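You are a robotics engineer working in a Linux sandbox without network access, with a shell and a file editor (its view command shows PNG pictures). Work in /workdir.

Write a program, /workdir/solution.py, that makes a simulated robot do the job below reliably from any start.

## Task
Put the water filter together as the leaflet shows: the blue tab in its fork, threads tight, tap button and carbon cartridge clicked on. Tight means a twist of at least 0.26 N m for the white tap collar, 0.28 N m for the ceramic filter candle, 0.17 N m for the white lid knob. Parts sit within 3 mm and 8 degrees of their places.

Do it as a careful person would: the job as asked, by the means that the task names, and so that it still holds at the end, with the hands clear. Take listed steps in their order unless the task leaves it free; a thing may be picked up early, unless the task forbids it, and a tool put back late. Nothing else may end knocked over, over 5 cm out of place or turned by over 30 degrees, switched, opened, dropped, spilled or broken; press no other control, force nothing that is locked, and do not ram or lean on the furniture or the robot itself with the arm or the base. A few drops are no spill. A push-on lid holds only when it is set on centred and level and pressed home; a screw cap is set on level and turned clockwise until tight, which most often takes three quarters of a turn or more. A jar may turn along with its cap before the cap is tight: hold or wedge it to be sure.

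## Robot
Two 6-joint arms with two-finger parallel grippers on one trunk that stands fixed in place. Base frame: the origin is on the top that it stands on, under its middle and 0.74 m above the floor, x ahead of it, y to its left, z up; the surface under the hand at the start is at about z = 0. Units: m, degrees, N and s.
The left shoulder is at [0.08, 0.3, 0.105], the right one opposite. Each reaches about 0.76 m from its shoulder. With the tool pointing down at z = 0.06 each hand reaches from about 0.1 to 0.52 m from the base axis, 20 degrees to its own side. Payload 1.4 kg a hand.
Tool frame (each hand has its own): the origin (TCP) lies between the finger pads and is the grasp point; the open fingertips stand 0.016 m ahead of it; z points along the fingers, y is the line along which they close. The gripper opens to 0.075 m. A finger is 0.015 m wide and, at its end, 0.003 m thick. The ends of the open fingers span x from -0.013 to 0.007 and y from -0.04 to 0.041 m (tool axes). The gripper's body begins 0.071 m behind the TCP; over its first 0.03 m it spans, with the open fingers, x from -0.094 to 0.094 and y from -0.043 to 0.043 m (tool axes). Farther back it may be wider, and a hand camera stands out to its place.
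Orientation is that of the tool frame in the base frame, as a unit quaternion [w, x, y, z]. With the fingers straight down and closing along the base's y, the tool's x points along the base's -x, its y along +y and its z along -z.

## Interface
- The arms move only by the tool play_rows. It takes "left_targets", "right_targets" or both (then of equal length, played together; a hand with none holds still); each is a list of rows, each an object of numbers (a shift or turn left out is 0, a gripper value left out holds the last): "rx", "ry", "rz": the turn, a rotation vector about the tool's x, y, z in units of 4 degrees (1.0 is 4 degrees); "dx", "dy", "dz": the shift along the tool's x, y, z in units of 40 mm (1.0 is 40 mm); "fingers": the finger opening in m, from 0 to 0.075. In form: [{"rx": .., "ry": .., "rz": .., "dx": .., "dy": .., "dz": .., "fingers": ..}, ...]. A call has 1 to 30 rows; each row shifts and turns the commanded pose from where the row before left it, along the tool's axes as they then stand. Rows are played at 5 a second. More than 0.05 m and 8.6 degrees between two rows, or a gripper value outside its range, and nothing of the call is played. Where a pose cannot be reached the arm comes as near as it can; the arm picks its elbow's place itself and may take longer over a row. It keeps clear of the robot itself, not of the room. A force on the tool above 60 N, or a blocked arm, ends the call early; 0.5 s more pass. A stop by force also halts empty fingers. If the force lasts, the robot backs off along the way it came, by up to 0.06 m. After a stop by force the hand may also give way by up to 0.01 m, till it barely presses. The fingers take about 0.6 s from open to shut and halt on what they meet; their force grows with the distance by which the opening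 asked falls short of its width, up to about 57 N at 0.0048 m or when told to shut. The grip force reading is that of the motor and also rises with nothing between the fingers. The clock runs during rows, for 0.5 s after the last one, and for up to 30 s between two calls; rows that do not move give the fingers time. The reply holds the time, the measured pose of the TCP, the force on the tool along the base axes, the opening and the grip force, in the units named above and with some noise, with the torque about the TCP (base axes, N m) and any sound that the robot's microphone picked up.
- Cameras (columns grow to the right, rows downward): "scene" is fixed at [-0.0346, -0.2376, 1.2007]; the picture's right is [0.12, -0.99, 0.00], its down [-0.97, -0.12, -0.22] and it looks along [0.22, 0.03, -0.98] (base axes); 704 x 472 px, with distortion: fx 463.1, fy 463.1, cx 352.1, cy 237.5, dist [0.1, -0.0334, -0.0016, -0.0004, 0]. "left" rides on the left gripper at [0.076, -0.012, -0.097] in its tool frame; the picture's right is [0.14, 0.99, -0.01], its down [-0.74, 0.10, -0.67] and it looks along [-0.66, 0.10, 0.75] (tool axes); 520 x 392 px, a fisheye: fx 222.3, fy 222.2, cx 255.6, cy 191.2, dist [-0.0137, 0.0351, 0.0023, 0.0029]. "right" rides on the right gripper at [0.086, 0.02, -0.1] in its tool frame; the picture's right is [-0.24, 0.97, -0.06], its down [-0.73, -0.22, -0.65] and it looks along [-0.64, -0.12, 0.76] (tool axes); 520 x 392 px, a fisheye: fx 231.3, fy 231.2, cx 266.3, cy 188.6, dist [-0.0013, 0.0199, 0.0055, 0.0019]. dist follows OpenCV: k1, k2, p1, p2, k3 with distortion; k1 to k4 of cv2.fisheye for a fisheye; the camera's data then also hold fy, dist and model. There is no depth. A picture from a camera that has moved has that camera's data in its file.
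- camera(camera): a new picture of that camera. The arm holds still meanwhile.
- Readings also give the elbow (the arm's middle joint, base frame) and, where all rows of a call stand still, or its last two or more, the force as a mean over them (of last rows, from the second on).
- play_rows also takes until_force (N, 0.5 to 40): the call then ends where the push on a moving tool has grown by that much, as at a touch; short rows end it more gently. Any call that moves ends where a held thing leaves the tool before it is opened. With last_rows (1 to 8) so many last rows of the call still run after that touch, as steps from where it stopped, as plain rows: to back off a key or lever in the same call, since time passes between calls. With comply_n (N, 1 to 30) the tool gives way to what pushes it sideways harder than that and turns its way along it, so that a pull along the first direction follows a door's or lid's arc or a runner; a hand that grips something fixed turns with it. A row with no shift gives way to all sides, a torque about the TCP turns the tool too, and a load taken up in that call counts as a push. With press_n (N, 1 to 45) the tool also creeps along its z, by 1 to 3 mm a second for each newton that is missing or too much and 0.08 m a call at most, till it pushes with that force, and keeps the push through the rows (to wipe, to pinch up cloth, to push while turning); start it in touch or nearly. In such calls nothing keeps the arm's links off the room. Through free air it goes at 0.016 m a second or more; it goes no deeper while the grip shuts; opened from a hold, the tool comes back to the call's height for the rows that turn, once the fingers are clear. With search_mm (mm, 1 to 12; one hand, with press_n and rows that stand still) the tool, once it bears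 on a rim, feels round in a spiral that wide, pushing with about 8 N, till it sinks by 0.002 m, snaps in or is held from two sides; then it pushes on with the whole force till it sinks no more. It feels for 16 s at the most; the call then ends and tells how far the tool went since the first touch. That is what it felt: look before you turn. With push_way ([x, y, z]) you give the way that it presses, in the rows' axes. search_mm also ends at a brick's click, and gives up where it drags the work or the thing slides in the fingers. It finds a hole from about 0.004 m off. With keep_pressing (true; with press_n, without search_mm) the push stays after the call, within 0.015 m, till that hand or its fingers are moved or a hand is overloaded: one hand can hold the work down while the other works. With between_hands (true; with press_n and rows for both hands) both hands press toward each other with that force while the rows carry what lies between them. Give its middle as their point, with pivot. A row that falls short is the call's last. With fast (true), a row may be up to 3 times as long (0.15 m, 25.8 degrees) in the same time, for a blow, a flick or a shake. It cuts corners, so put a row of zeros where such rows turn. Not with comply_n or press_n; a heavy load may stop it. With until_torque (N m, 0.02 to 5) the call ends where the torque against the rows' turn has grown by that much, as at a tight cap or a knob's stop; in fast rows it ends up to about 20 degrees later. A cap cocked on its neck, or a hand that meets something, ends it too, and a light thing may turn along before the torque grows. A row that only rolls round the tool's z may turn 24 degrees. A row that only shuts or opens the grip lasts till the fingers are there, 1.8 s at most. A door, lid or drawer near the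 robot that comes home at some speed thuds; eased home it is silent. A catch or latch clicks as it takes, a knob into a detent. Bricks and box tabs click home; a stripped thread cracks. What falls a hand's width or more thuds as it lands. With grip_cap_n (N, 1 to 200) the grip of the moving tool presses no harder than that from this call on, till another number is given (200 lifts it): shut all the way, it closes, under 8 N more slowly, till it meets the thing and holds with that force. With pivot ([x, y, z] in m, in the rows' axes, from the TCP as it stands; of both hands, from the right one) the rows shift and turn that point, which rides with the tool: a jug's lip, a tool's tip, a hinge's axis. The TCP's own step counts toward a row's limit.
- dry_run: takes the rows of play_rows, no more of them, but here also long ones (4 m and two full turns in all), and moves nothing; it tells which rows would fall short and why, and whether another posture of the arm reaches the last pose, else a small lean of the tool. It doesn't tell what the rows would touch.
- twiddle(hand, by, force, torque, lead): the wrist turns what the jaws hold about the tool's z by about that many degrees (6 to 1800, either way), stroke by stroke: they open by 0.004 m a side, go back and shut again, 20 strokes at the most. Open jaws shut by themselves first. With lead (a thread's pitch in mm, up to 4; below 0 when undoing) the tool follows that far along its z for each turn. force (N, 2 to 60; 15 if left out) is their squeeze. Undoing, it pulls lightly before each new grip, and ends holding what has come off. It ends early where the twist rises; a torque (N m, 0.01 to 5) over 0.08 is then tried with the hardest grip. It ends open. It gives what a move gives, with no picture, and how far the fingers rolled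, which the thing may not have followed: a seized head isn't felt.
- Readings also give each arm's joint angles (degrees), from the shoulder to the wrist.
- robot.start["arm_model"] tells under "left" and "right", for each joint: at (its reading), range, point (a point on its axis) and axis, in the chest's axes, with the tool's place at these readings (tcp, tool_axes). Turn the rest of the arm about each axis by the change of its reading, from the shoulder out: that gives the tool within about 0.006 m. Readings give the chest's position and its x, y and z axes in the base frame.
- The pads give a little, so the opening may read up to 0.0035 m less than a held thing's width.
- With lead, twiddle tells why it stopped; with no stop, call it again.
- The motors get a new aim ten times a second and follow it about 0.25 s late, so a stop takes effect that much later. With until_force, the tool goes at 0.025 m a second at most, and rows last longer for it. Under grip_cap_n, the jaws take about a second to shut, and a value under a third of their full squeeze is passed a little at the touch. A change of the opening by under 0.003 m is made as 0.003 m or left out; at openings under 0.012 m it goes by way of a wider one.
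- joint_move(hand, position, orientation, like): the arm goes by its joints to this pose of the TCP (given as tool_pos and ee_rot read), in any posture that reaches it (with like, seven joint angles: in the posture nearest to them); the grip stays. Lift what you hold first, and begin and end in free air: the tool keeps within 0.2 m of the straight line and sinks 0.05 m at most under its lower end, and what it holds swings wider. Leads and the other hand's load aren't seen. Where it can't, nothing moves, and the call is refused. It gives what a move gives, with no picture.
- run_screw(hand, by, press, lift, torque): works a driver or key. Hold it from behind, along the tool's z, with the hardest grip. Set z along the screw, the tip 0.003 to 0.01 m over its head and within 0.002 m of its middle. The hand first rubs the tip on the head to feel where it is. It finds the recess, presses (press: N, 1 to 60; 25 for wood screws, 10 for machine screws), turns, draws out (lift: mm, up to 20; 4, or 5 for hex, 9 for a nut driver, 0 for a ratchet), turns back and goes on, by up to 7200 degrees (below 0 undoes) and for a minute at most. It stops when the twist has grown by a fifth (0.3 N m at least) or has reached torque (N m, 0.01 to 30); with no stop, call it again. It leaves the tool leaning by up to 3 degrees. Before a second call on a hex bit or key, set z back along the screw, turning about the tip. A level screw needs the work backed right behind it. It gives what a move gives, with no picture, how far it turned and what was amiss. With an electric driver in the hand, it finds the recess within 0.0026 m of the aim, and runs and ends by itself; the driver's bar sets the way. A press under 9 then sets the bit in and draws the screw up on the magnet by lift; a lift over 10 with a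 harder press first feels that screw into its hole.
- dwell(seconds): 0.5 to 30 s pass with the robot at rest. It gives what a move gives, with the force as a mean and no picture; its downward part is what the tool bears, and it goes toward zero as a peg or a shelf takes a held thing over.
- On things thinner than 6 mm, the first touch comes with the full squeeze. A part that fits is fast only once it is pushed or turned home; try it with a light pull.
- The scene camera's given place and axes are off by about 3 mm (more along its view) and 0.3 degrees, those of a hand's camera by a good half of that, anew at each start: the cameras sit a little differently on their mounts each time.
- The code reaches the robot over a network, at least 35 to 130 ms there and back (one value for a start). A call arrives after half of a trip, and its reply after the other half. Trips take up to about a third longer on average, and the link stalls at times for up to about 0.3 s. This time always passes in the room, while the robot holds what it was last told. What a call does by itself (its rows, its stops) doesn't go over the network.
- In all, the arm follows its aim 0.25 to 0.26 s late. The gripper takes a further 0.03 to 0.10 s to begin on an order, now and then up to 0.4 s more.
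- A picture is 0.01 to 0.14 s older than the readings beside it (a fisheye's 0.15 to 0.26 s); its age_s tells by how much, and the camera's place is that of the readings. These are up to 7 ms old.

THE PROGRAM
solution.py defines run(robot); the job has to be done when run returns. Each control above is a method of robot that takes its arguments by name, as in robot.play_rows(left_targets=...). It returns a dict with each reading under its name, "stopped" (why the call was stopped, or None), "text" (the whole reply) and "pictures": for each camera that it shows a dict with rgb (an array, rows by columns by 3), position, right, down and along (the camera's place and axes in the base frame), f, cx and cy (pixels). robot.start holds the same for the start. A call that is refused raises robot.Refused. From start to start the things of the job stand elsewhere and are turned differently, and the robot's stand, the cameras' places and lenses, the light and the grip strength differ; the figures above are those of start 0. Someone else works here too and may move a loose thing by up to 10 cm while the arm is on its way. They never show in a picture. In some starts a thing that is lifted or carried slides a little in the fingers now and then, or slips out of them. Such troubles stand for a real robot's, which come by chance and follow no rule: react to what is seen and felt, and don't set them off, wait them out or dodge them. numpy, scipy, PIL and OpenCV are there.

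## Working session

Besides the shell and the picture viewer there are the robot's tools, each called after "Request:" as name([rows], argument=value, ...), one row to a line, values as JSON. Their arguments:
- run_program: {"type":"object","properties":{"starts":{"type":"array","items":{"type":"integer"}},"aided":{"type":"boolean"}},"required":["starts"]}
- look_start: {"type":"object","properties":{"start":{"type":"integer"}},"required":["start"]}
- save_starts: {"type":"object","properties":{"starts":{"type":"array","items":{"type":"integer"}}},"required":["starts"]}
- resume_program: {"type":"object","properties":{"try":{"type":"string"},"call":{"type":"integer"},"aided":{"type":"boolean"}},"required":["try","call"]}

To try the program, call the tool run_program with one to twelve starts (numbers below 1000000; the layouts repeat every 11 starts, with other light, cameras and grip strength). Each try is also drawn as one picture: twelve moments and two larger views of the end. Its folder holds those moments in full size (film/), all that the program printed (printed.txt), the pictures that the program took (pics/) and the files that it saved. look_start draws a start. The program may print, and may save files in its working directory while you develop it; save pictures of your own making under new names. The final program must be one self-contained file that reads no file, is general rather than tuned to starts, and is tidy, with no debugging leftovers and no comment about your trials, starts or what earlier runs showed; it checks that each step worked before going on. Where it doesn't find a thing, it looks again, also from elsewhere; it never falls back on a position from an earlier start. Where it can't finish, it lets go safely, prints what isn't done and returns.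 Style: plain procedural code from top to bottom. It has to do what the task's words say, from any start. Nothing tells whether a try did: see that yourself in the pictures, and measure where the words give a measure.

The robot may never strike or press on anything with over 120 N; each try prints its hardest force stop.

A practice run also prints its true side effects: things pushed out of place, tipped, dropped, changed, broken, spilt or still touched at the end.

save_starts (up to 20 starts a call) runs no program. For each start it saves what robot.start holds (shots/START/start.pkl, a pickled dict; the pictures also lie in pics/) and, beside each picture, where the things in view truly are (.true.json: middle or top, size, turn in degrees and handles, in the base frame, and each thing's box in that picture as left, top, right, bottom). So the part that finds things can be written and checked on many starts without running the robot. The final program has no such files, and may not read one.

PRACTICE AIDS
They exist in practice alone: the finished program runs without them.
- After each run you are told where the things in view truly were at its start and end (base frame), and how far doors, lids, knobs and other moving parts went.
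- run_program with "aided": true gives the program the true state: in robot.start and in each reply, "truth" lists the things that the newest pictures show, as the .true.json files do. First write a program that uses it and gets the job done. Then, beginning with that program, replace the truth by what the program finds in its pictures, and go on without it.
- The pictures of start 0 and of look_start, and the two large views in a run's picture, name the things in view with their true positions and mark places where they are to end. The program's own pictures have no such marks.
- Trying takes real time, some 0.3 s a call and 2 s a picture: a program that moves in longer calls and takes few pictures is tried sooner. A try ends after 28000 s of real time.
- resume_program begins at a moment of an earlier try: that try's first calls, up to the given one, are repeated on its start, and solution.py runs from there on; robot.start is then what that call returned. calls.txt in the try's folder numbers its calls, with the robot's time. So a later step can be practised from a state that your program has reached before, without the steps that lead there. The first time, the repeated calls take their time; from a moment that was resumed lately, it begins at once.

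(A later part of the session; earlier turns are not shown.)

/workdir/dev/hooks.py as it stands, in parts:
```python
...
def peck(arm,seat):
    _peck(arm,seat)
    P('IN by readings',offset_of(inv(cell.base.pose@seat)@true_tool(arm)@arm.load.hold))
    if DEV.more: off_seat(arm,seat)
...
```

View /tmp/v.jpg

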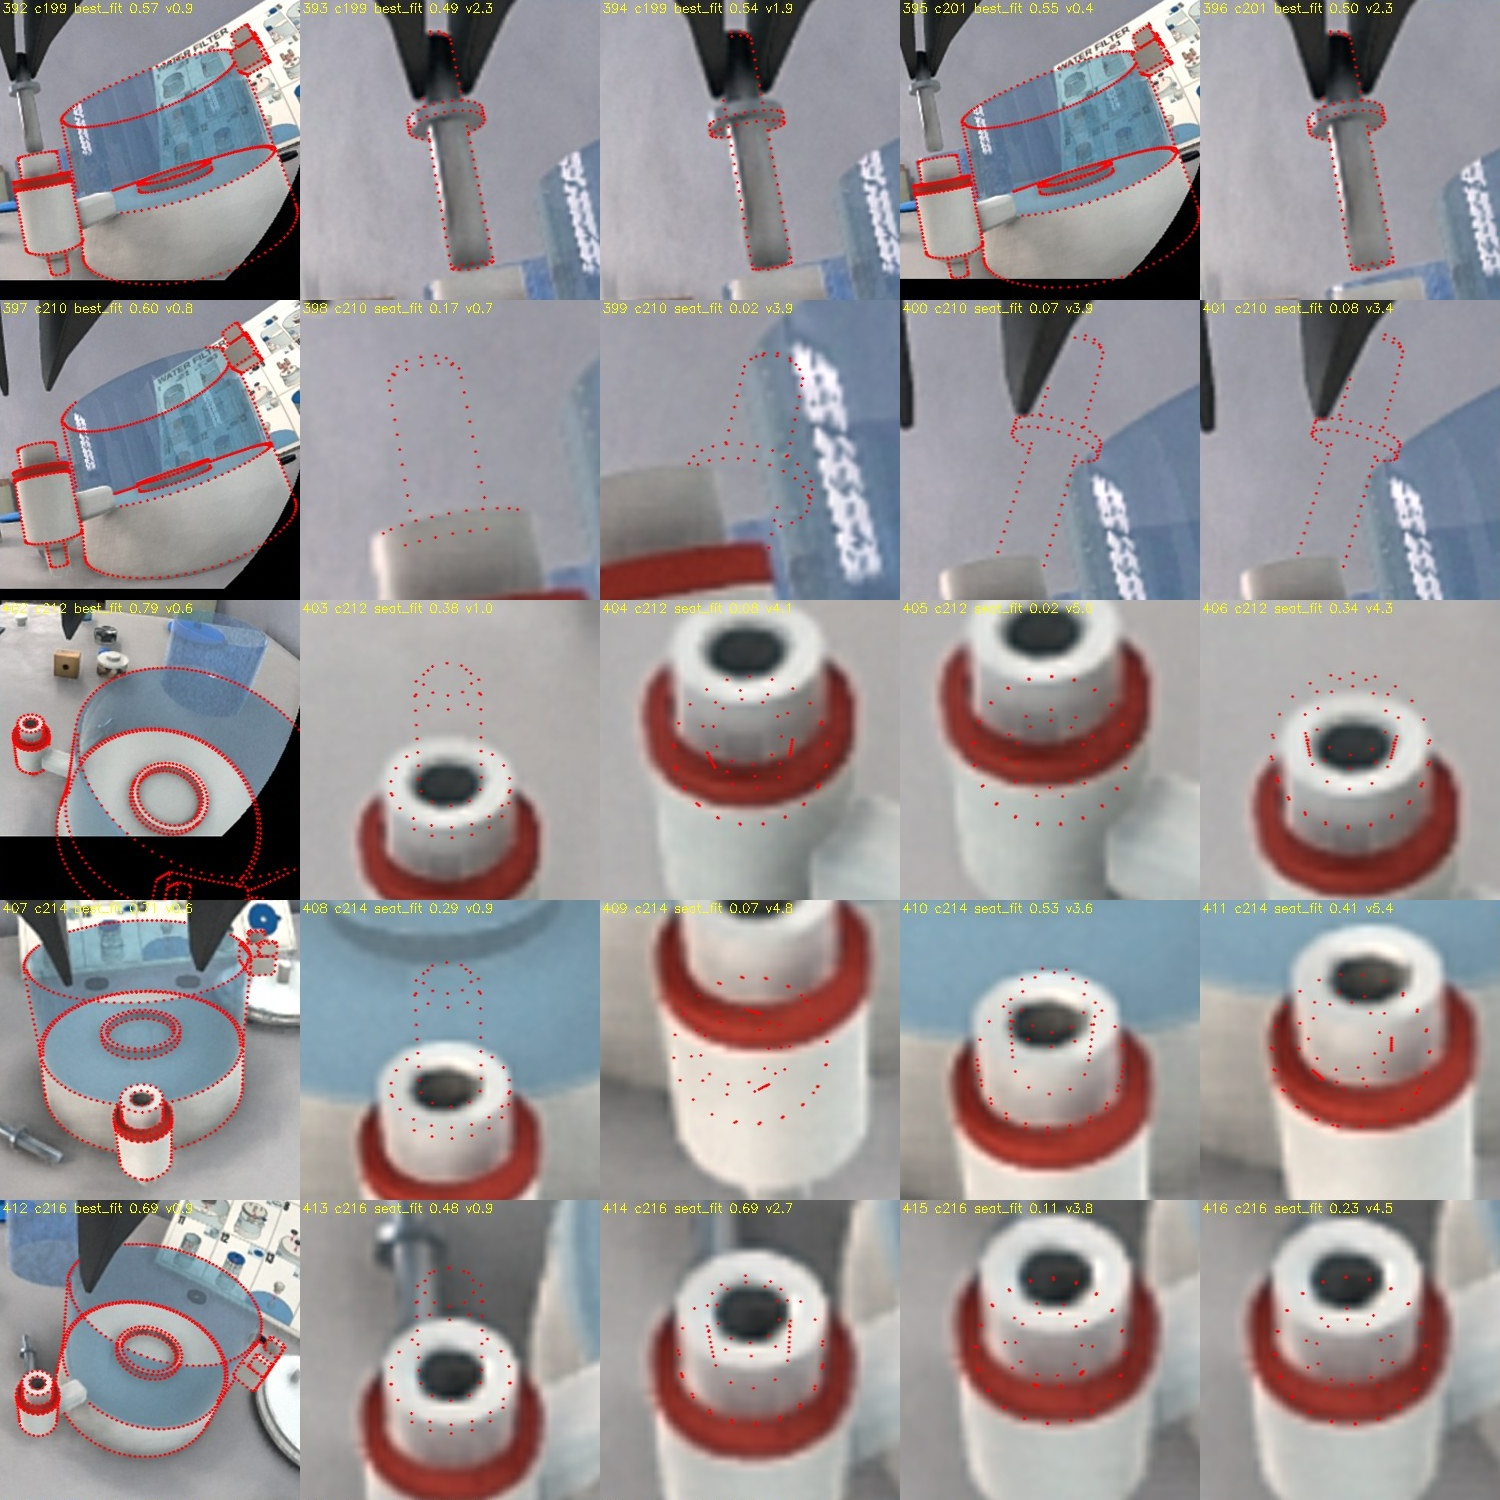

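```bash
cd /workdir && cat src/c_vision.py | sed -n 1,175p
```

```text
# ---------------------------------------------------------------- pictures and edge fitting

def to_pixels(view, points):
    """Pixels of points that are given in the camera's axes."""
    k = view.dist
    x, y, z = points[..., 0], points[..., 1], points[..., 2]
    if view.model == "fisheye":
        r = np.hypot(x, y) + 1e-12
        a = np.minimum(np.arctan2(r, z), 1.5)
        gain = a * (1 + a ** 2 * (k[0] + a ** 2 * (k[1] + a ** 2 * (k[2] + a ** 2 * k[3])))) / r
        u, v = x * gain, y * gain
    else:
        x, y = x / z, y / z
        r2 = np.minimum(x * x + y * y, 2.0)
        gain = 1 + r2 * (k[0] + r2 * (k[1] + r2 * k[4]))
        u = x * gain + 2 * k[2] * x * y + k[3] * (r2 + 2 * x * x)
        v = y * gain + k[2] * (r2 + 2 * y * y) + 2 * k[3] * x * y
    return np.stack([view.f * u + view.cx, view.fy * v + view.cy], -1)


def sample(image, pixels):
    flat = pixels.reshape(-1, pixels.shape[-2], 2).astype(np.float32)
    return cv2.remap(image, flat, None, cv2.INTER_LINEAR).reshape(pixels.shape[:-1] + image.shape[2:])


def camera_pose(picture):
    pose = shift(*np.array(picture["position"]) * 1000)
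    axes = np.array([picture["right"], picture["down"], picture["along"]]).T
    pose[:3, :3] = Rotation.from_matrix(axes).as_matrix()
    return pose


def gradients(image):
    """The edges' power at each pixel, and that power as a vector at twice their angle."""
    smooth = cv2.GaussianBlur(image, (0, 0), 1.0)
    gx, gy = (cv2.Sobel(smooth, -1, *order, scale=0.125) for order in ((1, 0), (0, 1)))
    return (gx * gx + gy * gy).sum(2), np.stack([(gx * gx - gy * gy).sum(2), 2 * (gx * gy).sum(2)], -1)


def edge_field(image, valid, noise):
    power, doubled = gradients(image)
    return (doubled * (valid / (power + (3 * noise) ** 2))[..., None]).astype(np.float32)


def prepare(picture):
    """A view: the picture with its camera's pose, its valid area and its edge directions."""
    view = SimpleNamespace(**{key: picture[key] for key in ("f", "fy", "cx", "cy", "dist", "model")})
    view.pose = camera_pose(picture)
    rgb = picture["rgb"].astype(np.float32)
    view.valid = np.ones(rgb.shape[:2], np.uint8)
    if view.model == "fisheye":
        v, u = np.indices(view.valid.shape)
        radius = np.hypot(u - view.cx, v - view.cy)
        lit = cv2.blur(rgb.max(2), (3, 3)) > 25
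        view.valid = (radius < np.percentile(radius[lit], 99.9) - 5).astype(np.uint8)
    view.valid[:3] = view.valid[-3:] = view.valid[:, :3] = view.valid[:, -3:] = 0
    view.rgb = rgb / np.percentile(rgb[view.valid > 0], 85, axis=0).astype(np.float32)
    grey = view.rgb.mean(2, keepdims=True)
    view.image = np.concatenate([grey, view.rgb - grey], 2)
    view.noise = max(float(np.sqrt(np.percentile(gradients(view.image)[0][view.valid > 0], 35))), 0.002)
    view.field = edge_field(view.image, view.valid, view.noise)
    return view


def visible_edges(view, shape, pose, screen):
    """The shape's edges that are hidden neither by itself nor by the screen."""
    points, ways, weights = outline(shape, apply(inv(pose), view.pose[:3, 3]), 3.5 / view.f)
    seen = ~hidden(placed(shape, pose) + screen, apply(pose, points), view.pose[:3, 3])
    return points[seen], ways[seen], weights[seen]


def project(view, pose, points, ways):
    """Pixels of these edge points and the edges' normals there."""
    frame = inv(view.pose) @ pose
    pixels = to_pixels(view, apply(frame, points))
    along = to_pixels(view, apply(frame, points + ways * 0.1)) - pixels
    along /= norm(along)[:, None] + 1e-12
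    return pixels, np.stack([-along[:, 1], along[:, 0]], 1)


def edge_scores(field, pixels, normals, weights):
    """How well edges at these pixels (last axis but one) agree with the picture: 0 by chance, 1 at best."""
    doubled = np.stack([normals[:, 0] ** 2 - normals[:, 1] ** 2, 2 * normals[:, 0] * normals[:, 1]], 1)
    found = sample(field, pixels).reshape(pixels.shape[:-2] + (-1,))
    return found @ (doubled * weights[:, None]).ravel() / (weights.sum() + 1e-9)


def agreement(view, edges, pose):
    """How well those of the edges that lie in the picture agree with it."""
    if not len(edges[0]):
        return 0.0
    pixels, normals = project(view, pose, *edges[:2])
    return float(edge_scores(view.field, pixels[None], normals, edges[2] * sample(view.valid, pixels[None])[0])[0])


def edge_offsets(view, pixels, normals, reach):
    """For each point, how far along its normal the picture's edge lies, and how clear that edge is."""
    across = np.arange(-reach - 1.5, reach + 1.51, 0.25)
    along = np.stack([normals[:, 1], -normals[:, 0]], 1)
    strip = sum(sample(view.image, (pixels + along * t)[:, None] + normals[:, None] * across[:, None])
                for t in (-1.5, -0.5, 0.5, 1.5)) / 4
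    slope = norm(ndimage.gaussian_filter1d(strip, 2.4, axis=1, order=1, mode="nearest")) * 4
    clear = slope ** 2 / (slope ** 2 + (4 * view.noise) ** 2)
    peak = (slope >= np.roll(slope, 1, 1)) & (slope > np.roll(slope, -1, 1)) & (np.abs(across) <= reach)
    merit = peak * np.sqrt(slope) * clear * np.exp(-0.5 * (across / (0.6 * reach)) ** 2)
    rows, best = np.arange(len(pixels)), np.clip(merit.argmax(1), 1, len(across) - 2)
    low, mid, high = slope[rows, best - 1], slope[rows, best], slope[rows, best + 1]
    offsets = across[best] + 0.125 * np.clip((high - low) / (2 * mid - low - high + 1e-12), -1, 1)
    return offsets, clear[rows, best] * peak[rows, best] * (sample(view.valid, pixels[None])[0] > 0)


def pixel_slopes(view, pose, spread, values, points):
    frame = inv(view.pose) @ pose
    return slopes_of(lambda v: to_pixels(view, apply(frame @ nudge(spread @ v), points)), values)


def refine(view, edges, pose, spread, values, reaches):
    """Draws the edges onto the picture's edges, starting from these values."""
    points, ways, weights = edges
    for reach in reaches:
        pixels, normals = project(view, pose @ nudge(spread @ values), points, ways)
        offsets, clear = edge_offsets(view, pixels, normals, reach)
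        slopes = np.einsum("ni,nik->nk", normals, pixel_slopes(view, pose, spread, values, points))
        step = np.zeros(len(values))
        for width in (1.0, 0.5, 0.3, 0.3):
            trust = clear * weights / (1 + ((offsets - slopes @ step) / (width * reach)) ** 2) ** 2
            trust *= 3 / (1 + trust.sum() / 60)
            information = slopes.T @ (slopes * trust[:, None]) + np.eye(len(values))
            step = np.linalg.solve(information, slopes.T @ (trust * offsets) - values)
        values = values + step
    found = pose @ nudge(spread @ values)
    return SimpleNamespace(pose=found, values=values, doubt=inv(information), score=agreement(view, edges, found))


def match(view, edges, pose, spread):
    """The best fit of the edges near pose. spread turns values of 0 +- 1 into offsets in the pose's axes."""
    points, ways, weights = edges
    count = spread.shape[1]
    pixels, normals = project(view, pose, points, ways)
    some = np.flatnonzero(sample(view.valid, pixels[None])[0] > 0) if len(points) else []
    if len(some) < 12:
        return SimpleNamespace(pose=pose, values=np.zeros(count), doubt=np.eye(count), score=0.0)
    some = some[::len(some) // 200 + 1]
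    rng = np.random.default_rng(0)
    slopes = pixel_slopes(view, pose, spread, np.zeros(count), points[some]).reshape(-1, count)
    metric = np.linalg.cholesky(slopes.T @ slopes / len(some) + 1e-6 * np.eye(count))
    guesses = rng.normal(size=(int(np.clip(25 * (metric ** 2).sum(), 300, 8000)), count)) * 1.3
    for blur, keep in ((2.5, 60), (2.0, 40), (1.2, 25), (0.5, 5)):
        moved = pixels[some] + (guesses @ slopes.T).reshape(len(guesses), -1, 2)
        field = cv2.GaussianBlur(view.field, (0, 0), blur)
        merit = edge_scores(field, moved, normals[some], weights[some]) - 0.003 * (guesses ** 2).sum(1)
        guesses, best = guesses[np.argsort(-merit)], []
        while len(guesses) and len(best) < keep:
            best.append(guesses[0])
            guesses = guesses[norm((guesses - guesses[0]) @ metric) > max(blur, 1.5)]
        scatter = np.linalg.cholesky(inv(2 * np.eye(count) + metric @ metric.T * (1.2 / blur) ** 2))
        guesses = np.concatenate([best, np.repeat(best, 40, 0) + rng.normal(size=(len(best) * 40, count)) @ scatter.T])
    fits = [refine(view, edges, pose, spread, values, (4, 3, 2.5, 2, 1.5)) for values in best]
    return max(fits, key=lambda found: found.score - 0.004 * found.values @ found.values)


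def fit(view, shape, pose, spread, screen):
    """Fits the shape to the view; once more with fresh edges if it lay far from pose."""
    spread = np.diag(spread) if np.ndim(spread) == 1 else spread
    found = match(view, visible_edges(view, shape, pose, screen), pose, spread)
    edges = visible_edges(view, shape, found.pose, screen)
    if found.score > 0.1 and len(edges[0]) > 12:
        found = refine(view, edges, pose, spread, found.values, (3, 2, 1.5, 1.5))
    return found
```

```bash
cd /workdir && for f in runs/05[3-9]*/log.txt runs/06*/log.txt; do awk -v f=$(basename $(dirname $f)) '/=== STEP/{k=$5} /IN by readings/{print k,f,$0}' $f; done | sed "s/IN by readings//; s/[(',]//g" | sort | awk '{printf "%s\n",$0}' | cut -c1-90 | sed 's/  */ /g' | awk '$1!~/washer|sleeve/' | head -120
```

```text
button 056_start0 [219|417] [-0.2 -0.6 0.4 0.2 -0.7 -0.3]
button 056_start1 [237|445] [-0.6 0.1 1.2 0.1 -0.6 -0.1]
button 056_start4 [639|1238] [-0. -0.2 0.9 0.2 -0.3 0. ]
button 057_start0 [233|453] [ 0.2 -0. 1.5 -0.1 -0.8 0. ]
button 057_start2 [232|451] [-0.2 0.1 1. -0.4 -0. 0.1]
button 057_start4 [199|399] [-0.5 0.1 1.1 0.2 0.6 -0.4]
button 063_start1 [420|846] [-0.1 -0.8 2.1 0.1 0.2 -0.2]
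button 063_start3 [336|684] [-0.5 -0.6 1. 0.1 0.7 0. ]
candle 057_start0 [456|820] [ 2.3 1.3 6.2 0.2 -0.6 -0. ]
candle 057_start0 [595|1098] [ 0.5 2. 6.9 0. -0.7 0.2]
candle 057_start0 [675|1262] [ 3.6 1.1 6. 0. -2. 0.4]
candle 057_start2 [439|793] [ 3.4 1.1 6. -0.1 -1. 0.4]
candle 057_start2 [936|1728] [-4.2 4.7 3.5 -1.8 -2.8 0.4]
candle 057_start3 [439|754] [ 4. -0.2 7.3 -0.5 -2. 0.6]
candle 057_start3 [524|934] [ 1.1 0.5 7.6 0. -0.8 0.1]
candle 057_start3 [600|1093] [ 3.8 1. 8.3 -0.3 -1.2 0.6]
candle 057_start4 [413|745] [ 3.1 0.8 6.8 -0.2 -1.2 0.8]
candle 057_start4 [514|951] [ 2.2 -0. 7.3 0.2 -1.7 -0.2]
carbon 056_start0 [292|528] [ 0.3 0.2 4. -0.3 0.5 -0.2]
carbon 056_start1 [293|529] [-0.1 -0.4 6.1 -0. -0.3 0.1]
carbon 056_start2 [468|837] [ 0.1 0.2 6.8 -0.1 -0.1 -0.1]
carbon 056_start4 [688|1313] [ 0.7 0. -2.6 -0.3 -0.2 -0.1]
carbon 057_start0 [309|571] [-0.1 -0. 3.2 0. -0. 0.3]
carbon 057_start2 [281|527] [ 0.6 -0.3 7.3 -0.1 -0.4 0.1]
carbon 057_start3 [180|340] [ 0.5 0.4 3.4 0. -0.6 0.2]
carbon 057_start4 [249|476] [ 0.6 -0.5 5.6 -0.4 -0.4 0. ]
carbon 063_start3 [393|771] [-0.3 -0.2 3.8 -0. -0.7 -0.2]
collar 056_start0 [124|224] [-0.6 1.9 5.2 0.5 -0.1 0.2]
collar 056_start1 [148|279] [-2.9 -0.4 6.3 -0.4 0.5 0.6]
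collar 056_start2 [189|356] [-0.9 -0.2 6.6 0.1 -0.6 0.1]
collar 056_start4 [562|1072] [-1.1 -0.5 6.1 0.5 -0.2 -0.2]
collar 057_start0 [137|264] [-2.2 0.7 5. -0. -0.1 0.2]
collar 057_start2 [147|286] [-1.3 1.3 6.2 0. -0.2 -0.2]
collar 057_start4 [112|226] [-0.1 -0.3 10.7 -0.4 -0.5 -0.4]
collar 063_start1 [306|618] [ 0.6 1.3 5.3 0.1 -0.7 0.5]
collar 063_start3 [205|416] [ 0.8 1.7 4.5 0.4 -0.7 0.8]
collar 063_start8 [258|545] [ 1.1 -0.6 11.4 0.3 -0.5 -0.3]
deck 056_start0 [345|609] [-0.2 -0.5 -0.1 0.7 -0.2 0.2]
deck 056_start1 [329|588] [-0.4 0.6 -0.5 0.3 -0.1 -0. ]
deck 056_start4 [735|1391] [-0.7 0.1 -0.2 0.2 -0.2 0.3]
deck 057_start0 [345|624] [-1.8 -0.5 -0.5 0.4 -0.4 0.1]
deck 057_start2 [325|597] [-0.1 0.2 0.1 -0.1 0. 0.4]
deck 057_start3 [304|531] [ 0.7 0.6 -0.5 0.2 -0.4 -0.4]
deck 057_start4 [300|550] [-0.9 -0.7 2.2 0.2 -1.4 -0.6]
knob 057_start0 [936|1759] [-0.9 0.6 3.1 0. -0.4 0.3]
knob 057_start3 [804|1517] [ 1.9 0.1 3.3 -0.1 -1.2 0.3]
knob 057_start4 [752|1412] [-1.4 0.1 3.2 -0.3 -0.5 -0.7]
lid 057_start0 [916|1730] [ 3.8 -0.1 1.6 0.2 -1.5 -0. ]
lid 057_start3 [767|1444] [ 1.3 0.2 -0.7 0. -0.8 -0.2]
lid 057_start4 [728|1375] [ 1.8 0.6 -1.7 -0. -0.5 -0.2]
mineral 056_start0 [270|495] [ 0. 0.8 -1.2 -0.1 -0.1 0.4]
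mineral 056_start1 [270|494] [-0.6 0.1 -1. -0.2 -0. 0.2]
mineral 056_start2 [449|801] [ 1.8 -0.2 -0.9 -0. -0.2 -0.2]
mineral 056_start4 [666|1282] [-1.1 -0.1 -0. 0.4 0.5 -0.1]
mineral 057_start0 [287|538] [-0.2 -0.3 -0.8 0.1 0. 0. ]
mineral 057_start2 [261|492] [ 1.7 0.3 0.3 0.3 -0.5 -0.3]
mineral 057_start3 [157|303] [ 1. -0.2 -0.8 -0.1 -0.4 0. ]
mineral 057_start4 [228|444] [ 0. -0.5 0.1 0.7 0.2 -0.1]
mineral 063_start3 [370|731] [ 0.7 0.1 -1.2 -0.3 -0.1 -0.2]
spindle 056_start0 [102|192] [ 0.1 0.1 0. -0.1 -0.2 0.4]
spindle 056_start1 [89|168] [ 0.2 0.3 -0.3 -0.2 -0.2 -0. ]
spindle 056_start2 [139|260] [-1.4 0. 0.4 0.1 0.1 -0.2]
spindle 056_start4 [532|1016] [ 0.5 0.2 -0.8 -0.1 0.1 0.2]
spindle 057_start0 [104|206] [ 0.5 -0.4 -0. -0. -0.4 0.2]
spindle 057_start2 [103|203] [-1.3 -0.6 0.4 -0.2 -0. -0.1]
spindle 057_start4 [95|194] [ 0. 0.4 -0.5 -0.2 -0.2 -0. ]
spindle 061_start8 [189|336] [-0.9 -0.7 1.1 -0.7 0.1 -0.1]
spindle 062_start8 [123|230] [-1.8 -0.2 1.9 -0.1 0.3 -0.2]
spindle 063_start1 [260|526] [-0.1 -0.3 0.3 -0.4 -0.4 -0.2]
spindle 063_start3 [152|297] [ 2.9 0. -0.5 0.3 -1. 0.2]
spindle 063_start8 [206|436] [ 8.6 -0.2 -0.8 0.2 -3.9 0.2]
tank 057_start0 [852|1624] [-0.6 2.3 1.6 -1.4 -0.2 0.3]
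tank 057_start2 [1152|2167] [ 0.2 0.5 0. 0.3 0.1 -0.3]
tank 057_start3 [746|1408] [ 1.4 0.6 -0.3 -0.1 -0.9 -0. ]
tank 057_start4 [707|1334] [ 2.8 1.1 1.9 -1. 1.8 -0. ]
```

```bash
cd /workdir && cat src/f_motion.py
```

```text
# ---------------------------------------------------------------- keeping clear and moving

ROW_UNITS = {"dx": 40, "dy": 40, "dz": 40, "rx": 4, "ry": 4, "rz": 4}
ROOM = 22.0  # more clearance than this counts no further
UPPER_ARM, FOREARM = [box((-35, 35), (-40, 40), (-30, 300), 0)], [box((-35, 275), (-40, 40), (-30, 100), 0)]
WRIST_LINK = [box((-40, 35), (-35, 35), (-110, 0), 0)]
ARM_BALLS = [np.array([(x, 0, 60, 33) for x in (90, 130, 170, 210, 245)]), np.array([(0, 0, -40, 33)])]
STAND = [post(0, 0, 54, 50, -10), dict(box((-24, 24), (-24, 24), (0, 700)), clear=True)] + [
    dict(body, guarded=True) for y in (300, -300)
    for body in (post(64, y, 61, 112, -10), post(60, y, 46, 160), box((22, 102), (y - 106, y + 106), (-10, 57)))]


def arm_shape(arm, joints=None):
    joints = arm.joints if joints is None else joints
    parts = [placed(shape, pose) for shape, pose in zip((UPPER_ARM, FOREARM, WRIST_LINK), links(arm, joints))]
    camera = box(*(arm.mount[:3, 3, None] + ((-65, 25), (-18, 18), (-25, 12))), 0)
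    load = placed(arm.load.shape, arm.load.hold) if arm.load else []
    return sum(parts, placed(gripper_shape(arm.opening) + [camera] + load, true_tool(arm, joints)))


def other(arm):
    return cell.arms[arm.side > 0]


def standing():
    return [thing for thing in cell.things if not any(thing is arm.load for arm in cell.arms)]


def lose(thing):
    """Strikes off a part that has fallen, or is not as it seemed. Gives its kind."""
    for arm in cell.arms:
        arm.load = None if arm.load is thing else arm.load
    cell.things = [it for it in cell.things if it is not thing]
    cell.toppled |= {thing.kind} & set(LEANS)
    return thing.kind


def obstacles(without=None):
    """Everything on the table as one shape."""
    return sum((placed(thing.shape, thing.pose) for thing in standing() if thing is not without), STAND + cell.clutter)


def clearance(arm, joints, opening, around, carried=None):
    """For each set of joint angles, how near the arm and the points it carries come to the shape around."""
    tools = true_tool(arm, joints)
    groups = [(tools, gripper_balls(opening, arm.mount[:3, 3])), *zip(links(arm, joints)[1:3], ARM_BALLS)]
    if carried is not None:
        groups.append((tools, np.c_[carried, np.zeros(len(carried))]))
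    points = np.concatenate([apply(poses, balls[:, :3]) for poses, balls in groups], 1)
    radii = np.concatenate([balls[:, 3] for _, balls in groups])
    over_table = points[..., 2] - cell.errors[TABLE] + 10 * (radii == 0)
    return np.minimum((np.minimum(distances(around, points), over_table) - radii).min(1), ROOM)


def skin(shape):
    """Points that outline a shape for keeping it clear of others."""
    spacing = max(8.0, shape[0]["high"][0] / 4)
    points = np.concatenate([outline(shape, np.array(eye), spacing / 1e4)[0] for eye in ((1e4, 0, 0), (0, 1e4, 0))])
    return points[np.unique(np.round(points / spacing * 1.5), axis=0, return_index=True)[1]]


def row(offset=(0.0,), fingers=None):
    """The row for this shift and turn; with fingers, also for that opening."""
    values = {key: float(value / unit) for key, unit, value in zip(ROW_UNITS, ROW_UNITS.values(), offset)}
    return values if fingers is None else dict(values, fingers=float(np.clip(fingers, 0, 75)) / 1000)


def play(arm, rows, **options):
    """Plays the rows. Tells whether a force or torque ended them early."""
    arm.strain = 0.0
    for first in range(0, len(rows), 30):
        try:
            note(cell.robot.play_rows(**{arm.name + "_targets": rows[first:first + 30]}, **options))
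        except cell.robot.Refused as refusal:
            raise Trouble(f"a move was refused ({refusal})")
        cell.last_seen = true_tool(arm)[:3, 3] * (1, 1, 0.5) if arm.load else cell.last_seen
        if arm.load and "left the tool" in str(cell.reply["stopped"]):
            raise Lost(f"the {lose(arm.load)} slipped out of the fingers")
        if cell.reply["stopped"]:
            return True
    return False


def rows_through(arm, joints, brisk=False, pace=1.0):
    """Rows from the tool's reading through the poses of these joint readings; brisk ones skip some."""
    if joint_margin(joints).min() < -1:
        raise Trouble(f"the {arm.name} arm does not reach there")

    def length(a, b):
        step = offset_of(inv(a) @ b)
        return max(norm(step[:3]) / 47, norm(step[3:]) / 8.3) / pace

    poses, here, rows = links(arm, joints)[3], links(arm, arm.joints + arm.strain)[3], []
    for i, pose in enumerate(poses):
        if brisk and i + 1 < len(poses) and length(here, poses[i + 1]) < 1:
            continue
        step, count = offset_of(inv(here) @ pose), int(length(here, pose)) + 1
        for k in range(count):
            rows.append(row(offset_of(inv(nudge(step * k / count)) @ nudge(step * (k + 1) / count))))
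        here = pose
    return rows


def line(start, goal, stride):
    """Poses on the straight way to goal, at most stride apart."""
    step = offset_of(inv(start) @ goal)
    count = int(max(norm(step[:3]) / stride, norm(step[3:]) / min(stride / 2, 6))) + 1
    return np.array([start @ nudge(step * k / count) for k in range(1, count + 1)])


def move(arm, goal, stride=15.0, rest=1, **options):
    """Moves the tool straight to goal, then rests for so many rows."""
    rows = rows_through(arm, joints_for(arm, line(true_tool(arm), goal, stride)))
    return play(arm, rows + [row()] * rest, **options)


def settle(arm, goal, within=0.5):
    """Moves to goal and corrects what the soft joints fell short by."""
    for _ in range(3):
        error = offset_of(inv(true_tool(arm)) @ goal)
        if norm(error[:3]) < within and norm(error[3:]) < 1:
            return
        move(arm, goal)


def rise(arm, height):
    """Straight up by this height, or as far as the arm gets. A hand that has pressed needs a second go."""
    goal = shift(z=height) @ true_tool(arm)
    for _ in range(2):
        joints = joints_for(arm, line(true_tool(arm), goal, 15.0))
        joints = joints[np.cumprod(joint_margin(joints) > 0.5) > 0]
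        if len(joints) and goal[2, 3] - true_tool(arm)[2, 3] > min(5, height / 2):
            play(arm, rows_through(arm, joints))


def hop(arm, goal):
    """Goes to a near goal from above. All joints come in the same way each time, so their friction and play repeat."""
    up, over, down = joints_for(arm, np.array([shift(z=9) @ true_tool(arm), shift(z=9) @ goal, goal]))
    swung = np.clip([up, over + (0.8, 0, 0, 0, 2, 1.5), over, down], LOW, HIGH)
    play(arm, rows_through(arm, swung[[0, 1, 1, 2, 3, 3]]))


def easing(arm):
    """Rows that end a push."""
    return rows_through(arm, np.array([arm.joints] * 3)) if np.any(arm.strain) else []


def set_fingers(arm, opening, rows=4, **options):
    play(arm, easing(arm) + [row(fingers=opening)] * rows, **options)


def way_to(arm, goal, opening):
    """Joint readings along a free way to the goal's, by way of up to two points above its ends.
    The way comes in two halves; the second is for fingers with this opening."""
    around = obstacles() + arm_shape(other(arm))
    carried = apply(arm.load.hold, skin(arm.load.shape)) if arm.load else None
    ends = np.array([arm.joints, goal])
    openings, end_points = (arm.opening, opening), true_tool(arm, ends)[:, :3, 3]
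    end_gaps = np.concatenate([clearance(arm, ends[[k]], openings[k], around, carried) for k in (0, 1)])

    def leg(a, b, stride=4):
        return np.linspace(a, b, int(np.abs(b - a) @ (1, 1, 0.7, 0.5, 0.4, 0.3) / stride) + 2)[1:]

    def spare(a, b):
        joints = leg(a, b)
        away = norm(true_tool(arm, joints)[:, None, :3, 3] - end_points)
        wanted, half = np.minimum((end_gaps - 2 + 0.15 * away).min(1), ROOM - 2), away.argmin(1)
        return min((clearance(arm, joints[half == k], openings[k], around, carried) - wanted[half == k]).min() for k in set(half))

    rng, near = np.random.default_rng(0), [[end] for end in ends]
    tried = {}
    for scatter in (0, 0.4, 0.7, 1.0, 1.3, 1.3):
        for end, points in zip(ends, near):
            raised = end + scatter * rng.normal((0, -22, -8, 0, 0, 0), (8, 14, 18, 18, 8, 20), (6, 6))
            points += [q for q in np.clip(raised, LOW + 3, HIGH - 3) if scatter and spare(end, q) > 0]
        pairs = [(i, j) for i in range(len(near[0])) for j in range(len(near[1])) if (i, j) not in tried]
        pairs.sort(key=lambda p: norm(np.diff([ends[0], near[0][p[0]], near[1][p[1]], ends[1]], axis=0)).sum())
        for i, j in pairs[:14]:
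            tried[i, j] = spare(near[0][i], near[1][j])
            if tried[i, j] > 0:
                corners = [ends[0], near[0][i], near[1][j], ends[1]]
                way = np.concatenate([leg(a, b, 1) for a, b in zip(corners, corners[1:])])
                return np.split(way, [max(norm(true_tool(arm, way)[:, None, :3, 3] - end_points).argmin(1).argmax(), 1)])
    raise Trouble(f"no free way for the {arm.name} arm")


def travel(arm, goal, opening=None):
    """Takes the tool through free air to the goal pose; an empty hand takes on this opening half way."""
    joints = joints_for(arm, goal)
    if joint_margin(joints) < 0:
        raise Trouble(f"the {arm.name} arm does not reach there")
    halves = way_to(arm, joints, arm.opening if opening is None else opening)
    rows = rows_through(arm, np.concatenate(halves), brisk=True)
    if opening is not None:
        rows.insert(len(rows_through(arm, halves[0], brisk=True)) - 1, row(fingers=opening))
    stopped = play(arm, rows + [row()] * 2)
    if stopped or norm(true_tool(arm)[:3, 3] - goal[:3, 3]) > 20:
        raise Trouble(f"the {arm.name} arm was stopped on its way")


def barred(arm, goal):
    """Asks the robot whether its own body bars the straight way to the goal, and bears that in mind."""
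    joints = joints_for(arm, line(true_tool(arm), goal, 15.0))
    answer = cell.robot.dry_run(**{arm.name + "_targets": rows_through(arm, joints)})["text"]
    short = max(map(float, re.findall(r"short by ([0-9.]+) m", answer)), default=0.0) > 0.0
    arm.shunned += [(joints[-1], 7, np.inf)] * short
    return short


def tool_at(point, heading, tilt):
    """The tool pose at a point, with level jaws; the fingers lean from straight down toward the heading."""
    return shift(*point) @ spin("z", heading) @ spin("y", -tilt) @ DOWN


def park(arm):
    """Takes the arm high and to its own side."""
    goal = arm.foot @ spin("z", 55 * arm.side) @ tool_at((290, 0, 260), 0, 40)
    if norm(true_tool(arm)[:3, 3] - goal[:3, 3]) > 30:
        travel(arm, goal)
```

```bash
cd /workdir && cat src/j_hands.py src/g_look.py
```

```text
# ---------------------------------------------------------------- picking up and setting down

STIFFNESS = np.radians([350, 350, 350, 15, 15, 12]) * 1000  # of the joints, in N mm a degree


def push_way(arm, way=-UP):
    """This direction of the room in the axes of the arm's rows."""
    here, there = links(arm, joints_for(arm, np.array([shift(*way * step) @ true_tool(arm) for step in (0, 10)])))[3]
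    step = (inv(here) @ there)[:3, 3]
    return (step / norm(step)).tolist()


def press(arm, force, rows):
    """Goes down till the hand pushes with this light force. Gives how far it sank."""
    before = true_tool(arm)[2, 3]
    play(arm, [row()] * rows, press_n=force, push_way=push_way(arm))
    return before - true_tool(arm)[2, 3]


def strain(arm, joints, point, force):
    """By how much the soft joints give at these readings, when the hand pushes on the point with this force."""
    held = apply(inv(true_tool(arm, joints)), point)
    return np.degrees(force @ slopes_of(lambda q: apply(true_tool(arm, q), held), joints)) / STIFFNESS


def bear(arm, point, force, turns, way=-UP, **options):
    """Pushes squarely on the point while the hand swings round it through these turns; the push stays on.
    The joints are sent on by as much as they give. Tells whether a torque ended the swing."""
    joints = joints_for(arm, shift(*point) @ spin("z", np.array(turns, float)) @ shift(*-point) @ true_tool(arm))
    strained = np.clip([q + strain(arm, q, point, force * way / norm(way)) for q in joints], LOW, HIGH)
    stopped = play(arm, rows_through(arm, strained), press_n=force - 2.5, push_way=push_way(arm, way), **options)
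    arm.strain = 0.0 if stopped else strained[-1] - joints[-1]
    return stopped


def lower(arm, goal, force=4):
    """Lets the hand down gently to the goal's height, or till it rests. Gives how far above the goal it ends."""
    for _ in range(6):
        left = true_tool(arm)[2, 3] - goal[2, 3]
        rows = int(np.clip(left / 2 + 3, 4, 30))
        sunk = press(arm, force, rows)
        if left - sunk < 0.5 or sunk < 0.2 * rows:
            break
    return true_tool(arm)[2, 3] - goal[2, 3]


def grip(arm, kind, slanting=False):
    set_fingers(arm, 0, 4, grip_cap_n=PARTS[kind].squeeze)
    if not (-19 if PARTS[kind].flat else -7) < arm.opening - PARTS[kind].width * cell.size < (22 if slanting else 4):
        raise Trouble(f"the fingers missed the {kind}")


def go_above(thing, plan):
    """Takes the hand above its grasp, by eye. Tells whether the plan still holds there."""
    arm, planned = plan.arm, thing.pose

    def above(height):
        return shift(z=height) @ grasp_of(thing.kind, thing.pose, plan.pick, plan.tilt, plan.way)

    park(other(arm))
    travel(arm, above(HOVER), open_width(thing.kind, plan.way))
    watch(thing, 8)
    for count in range(4):
        view, cell.last_seen = snap(arm), place_of(thing.kind, thing.pose)
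        found = locate(view, thing)
        rival = not count and thing.kind in LEANS and examine(view, thing, place_of(thing.kind, thing.pose), 5 if found else 15)
        if rival and rival.score > max(GOOD - 0.05, found.score + 0.08 if found else 0):  # it rests another way
            thing.pose = rival.pose
            return False
        if not found:
            cell.things.remove(thing)
            cell.mistaken.append(thing)
            raise Lost(f"the {thing.kind} is not where it was seen")
        off = offset_of(inv(planned) @ thing.pose)
        if norm(off[:3]) > (16 if plan.merit > 20 else 6) or norm(off[3:]) > 8:
            return False
        if norm(true_tool(arm)[:2, 3] - above(0)[:2, 3]) < 4:
            break
        move(arm, above(HOVER * 0.8))
    return not barred(arm, above(0))


def take(thing, plan):
    """Goes down on the thing from above it, grips it and lifts it. For a flat thing, the fingers feel for the table."""
    arm, spec = plan.arm, PARTS[thing.kind]
    aim = grasp = grasp_of(thing.kind, thing.pose, plan.pick, plan.tilt, plan.way)
    if spec.flat and thing is not cell.loose:
        move(arm, shift(z=4) @ grasp, 8.0)
        aim = shift(z=lower(arm, shift(z=-6) @ grasp, 3) - 6) @ grasp
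        if norm((true_tool(arm) - aim)[:3, 3]) > 1.2:
            hop(arm, aim)
    else:
        move(arm, grasp, 8.0)
        settle(arm, grasp @ shift(z=2 * spec.flat), 0.8)
    off = offset_of(inv(true_tool(arm)) @ aim)
    thing.hold = nudge(off * (1, 0, 1, 0, 1, 0)) @ inv(grasp) @ thing.pose @ spin("z", plan.pick)
    thing.grasped = thing.hold = thing.hold @ spin("z", -plan.pick * (thing.kind == "deck"))
    grip(arm, thing.kind, plan.way % 180)
    arm.load = thing
    rise(arm, HOVER)
    if not holds(arm):
        raise Lost(f"the {thing.kind} did not come along")


def holds(arm):
    """Whether the hand still has its load. A thin wall is not felt between the fingers, so it has to show."""
    spec = arm.load and PARTS[arm.load.kind]
    if spec and not (check_hold(snap(arm)) if spec.aside else arm.opening > 0.3 * spec.width):
        lose(arm.load)
    return bool(arm.load)


def let_go(arm, height=HOVER):
    set_fingers(arm, arm.opening + 13, 3)
    arm.load = None
    rise(arm, height)


def set_down(arm, pose, turn):
    """Sets the load down on the table at this pose, with the hand at this turn round it."""
    thing = arm.load
    for _ in range(2):
        goal = pose @ spin("z", turn * (thing.kind != "deck")) @ inv(thing.hold)
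        travel(arm, shift(z=25) @ goal)
        before = thing.hold
        check_hold(snap(arm))
        if norm(offset_of(inv(before) @ thing.hold)) < 4:
            break
    lower(arm, shift(z=-5) @ goal)
    thing.pose, thing.stopovers = pose, thing.stopovers + 1
    let_go(arm)
    view = snap(arm)
    if lies(pose) and (found := examine(view, thing, place_of(thing.kind, pose), 10)) and found.score > LEAST:
        thing.pose = found.pose
    watch(thing, 3)
    locate(view, thing)


def drag(thing):
    """Drags a part out of a corner, if the fingertips get there."""
    cell.last_seen, cell.mistaken = place_of(thing.kind, thing.pose), cell.mistaken + [thing]
    if not (plan := best_drag(thing)):
        return
    arm, hand, way = plan
    park(other(arm))
    travel(arm, shift(*place_of(thing.kind, thing.pose) + 20 * UP) @ hand, 0)
    watch(thing, 5)
    if locate(snap(arm), thing):
        start = shift(*place_of(thing.kind, thing.pose)) @ hand
        settle(arm, shift(z=12) @ start, 1)
        lower(arm, shift(z=-6) @ start, 2)
        path = joints_for(arm, line(true_tool(arm), shift(*way) @ true_tool(arm), 3.0))
        play(arm, rows_through(arm, path), press_n=2, push_way=push_way(arm))
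        rise(arm, HOVER)


def fetch(kind, goal):
    """Picks up a part of this kind so that it can be put at the goal, by way of a stopover if need be."""
    for _ in range(12):
        if not any(thing.kind == kind for thing in cell.things):
            raise Lost(f"no {kind} is to be seen")
        thing, plan, stopover = next_carry(kind, goal)
        if not plan:
            drag(thing)
            raise Lost(f"the {lose(thing)} lay where no hand could grip it")
        if stopover is None and not plan.arm.calibrated:
            calibrate(plan.arm)
        if go_above(thing, plan):
            take(thing, plan)
            if stopover is None:
                return plan
            set_down(plan.arm, stopover, plan.put)
    raise Trouble(f"the {kind} cannot be picked up")


# ---------------------------------------------------------------- looking with a hand's camera

LEAST, GOOD = 0.3, 0.5  # the agreement of a thing's edges at which it counts as seen, and as well seen


def snap(arm):
    """A view from the hand's camera, placed where the filter expects it."""
    view = prepare(cell.robot.camera(camera=arm.name)["pictures"][arm.name])
    view.arm, view.joints = arm, joints_of(arm, view.pose @ inv(arm.bracket))
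    forget(slice(arm.block.stop - 6, arm.block.stop), PLAY_DOUBT)
    view.pose = true_tool(arm, view.joints) @ arm.mount
    return view


def screen_for(view, thing):
    """What may hide the thing from the view: the hands, their loads and the other things."""
    arm, tool = view.arm, view.pose @ inv(view.arm.mount)
    screen = placed(gripper_shape(arm.opening), tool) + arm_shape(other(arm))
    if arm.load and arm.load is not thing:
        screen += placed(arm.load.shape, tool @ arm.load.hold)
    return sum((placed(it.shape, it.pose) for it in standing() if it is not thing and norm((it.pose - tool)[:3, 3]) < 400), screen)


def watch(thing, doubt):
    """Makes a loose thing the one in view, its place known only to within doubt."""
    cell.watched = thing
    forget(THING, [doubt, doubt, doubt * (1.0 if lies(thing.pose) else 0.6)])


def corrected(thing, change):
    """The thing's pose after this change of the filter's state."""
    x, y, turn = change[BASE] if thing is cell.base else change[THING] * (thing is cell.watched)
    place = thing.pose[:3, 3]
    return (shift(*place + (x, y, change[TABLE])) @ spin("z", turn) @ shift(*-place) @ thing.pose
            @ grow(1 + change[SIZE] / 100))


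def coloured(view, kind, pose, screen):
    """Whether the seal shows red at this pose, or a washer black; their edges alone are easily mistaken."""
    if kind not in ("seal", "washer"):
        return True
    points = apply(pose, circle(12.8, 4.6, 24))
    seen = ~hidden(screen, points, view.pose[:3, 3])
    red, green, blue = sample(view.rgb, to_pixels(view, apply(inv(view.pose), points))[None])[0].T
    return (seen & (red > 1.4 * np.maximum(green, blue) if kind == "seal" else green < 0.4)).sum() > 0.7 * seen.sum()


def best_fit(view, thing, pose, spreads):
    """Fits the thing with wider and wider spreads, till one fits well. Gives the fit and its spread's number."""
    screen, best, most = screen_for(view, thing) + placed(thing.cover, pose), (None, None), 0.0
    for number, spread in enumerate(spreads):
        found = fit(view, thing.face, pose, spread, screen)
        merit = found.score - 0.007 * found.values @ found.values - 0.07 * number
        if found.score > LEAST + 0.05 * number and merit > max(most, LEAST - 0.1):
            best, most = ((found, number), merit) if coloured(view, thing.kind, found.pose, screen) else (best, most)
        if most > GOOD - 0.04:
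            break
    return best


def locate(view, thing):
    """Fits a thing that rests on the table, and lets the filter learn from it. Gives the fit, or None."""
    forget(LOOKS, np.array([20, 30, 30]) / thing.face[0]["high"][0])
    arm, before = view.arm, cell.errors.copy()

    def seen(camera, where):
        return grow(1 / size_of(where)) @ inv(camera) @ where

    def expected(errors):
        size, *leans = errors[LOOKS]
        where = corrected(thing, errors - before) @ nudge([0, 0, 0, *leans, 0]) @ grow(1 + size / 100)
        return seen(true_tool(arm, view.joints, errors) @ arm.mount, where)

    back, place = inv(expected(before)), BASE if thing is cell.base else THING
    slopes = slopes_of(lambda errors: offset_of(back @ expected(errors)), before)
    slacks = [np.array([1, 1, 0.5]) * slack for slack in ((0, 4, 14) if thing is cell.base else (0, 14))]
    spreads = [np.linalg.cholesky(slopes @ cell.doubt @ slopes.T + slopes[:, place] * slack ** 2 @ slopes[:, place].T)
               for slack in slacks]
    found, number = best_fit(view, thing, thing.pose, spreads)
    if not found:
        return None
    loosen(place, slacks[number])
    gain = cell.doubt @ slopes.T @ inv(spreads[number].T)
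    measured = offset_of(back @ seen(view.pose, found.pose))
    for _ in range(3):
        missing = measured - offset_of(back @ expected(cell.errors))
        cell.errors = cell.errors + gain @ np.linalg.solve(spreads[number], missing)
    cell.doubt = cell.doubt - gain @ (np.eye(6) - found.doubt) @ gain.T
    view.pose = true_tool(arm, view.joints) @ arm.mount
    change = cell.errors - before
    growth = grow(1 + change[SIZE] / 100)
    cell.size *= growth[0, 0]
    for it in cell.things:
        it.pose, it.hold, it.grasped = corrected(it, change), it.hold @ growth, it.grasped @ growth
    return found


def see_base(arm):
    """Takes a picture and finds the filter in it. Gives the view."""
    view = snap(arm)
    if not locate(view, cell.base):
        raise Lost("the filter's base is not where it was seen")
    return view


def check_hold(view):
    """Fits the hand's load and notes how it sits in the fingers; it may have slid since it was grasped."""
    arm, thing = view.arm, view.arm.load
    tool = view.pose @ inv(arm.mount)
    axes, grip = thing.grasped[:3, :3].T / size_of(thing.grasped), apply(inv(thing.grasped), (0, 0, 6))
    ray = grip - apply(inv(thing.grasped), arm.mount[:3, 3])
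    seeming = np.r_[ray * 0.25 / thing.face[0]["high"][0], 0, 0, 0]
    spreads = []
    for slide in (1.0, 3.5):
        turns = axes * (1.0, 2.5 * slide, 1.0)
        spreads.append(np.c_[np.block([[axes * (1.2 * slide, 0.6, 1.2 * slide), np.cross(grip, np.radians(turns.T)).T],
                                       [np.zeros((3, 3)), turns]]), seeming])
    spec = PARTS[thing.kind]
    squash = np.diag([1, np.clip(arm.opening / (spec.width * cell.size - 0.5), 0.5, 1) ** spec.flat, 1, 1])  # rubber gives
    found, number = best_fit(view, thing, tool @ squash @ thing.grasped, spreads)
    if found:
        thing.hold = thing.grasped @ nudge(spreads[number][:, :6] @ found.values[:6])
        thing.grasped = thing.hold if number else thing.grasped
    return found


def new_thing(kind, pose):
    """shape: all its bodies; face: those that it is recognised by; cover: those that only hide the face;
    hold: its pose in the tool's axes while held."""
    cell.count += 1
    return SimpleNamespace(number=cell.count, kind=kind, shape=SHAPES[kind], face=SHAPES[kind], cover=[], pose=pose,
                           hold=np.eye(4), grasped=np.eye(4), stopovers=0, fast=False)


def calibrate(arm):
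    """Looks at the base from several sides, so that the filter knows the arm's errors there."""
    park(other(arm))
    for swing, tilt, back, side in ((0, 35, 50, 0), (30, 20, 70, 50), (-35, 45, 40, -50), (0, 50, 130, 0), (0, 25, 20, 0)):
        middle = cell.base.pose[:3, 3]
        heading = bearing(middle - arm.foot[:3, 3]) + swing * arm.side
        back += max(norm(middle - arm.foot[:3, 3]) - 520, 0)
        point = apply(shift(*middle) @ spin("z", heading), (-back, side * arm.side, 185))
        goals = np.array([tool_at(point, heading, tilt + more) for more in (0, 10, 20, 30)])
        good = merits(arm, goals, (0,), arm.opening, obstacles()) > 12
        if good.any():
            travel(arm, goals[good][0])
            see_base(arm)
    arm.calibrated = True
```

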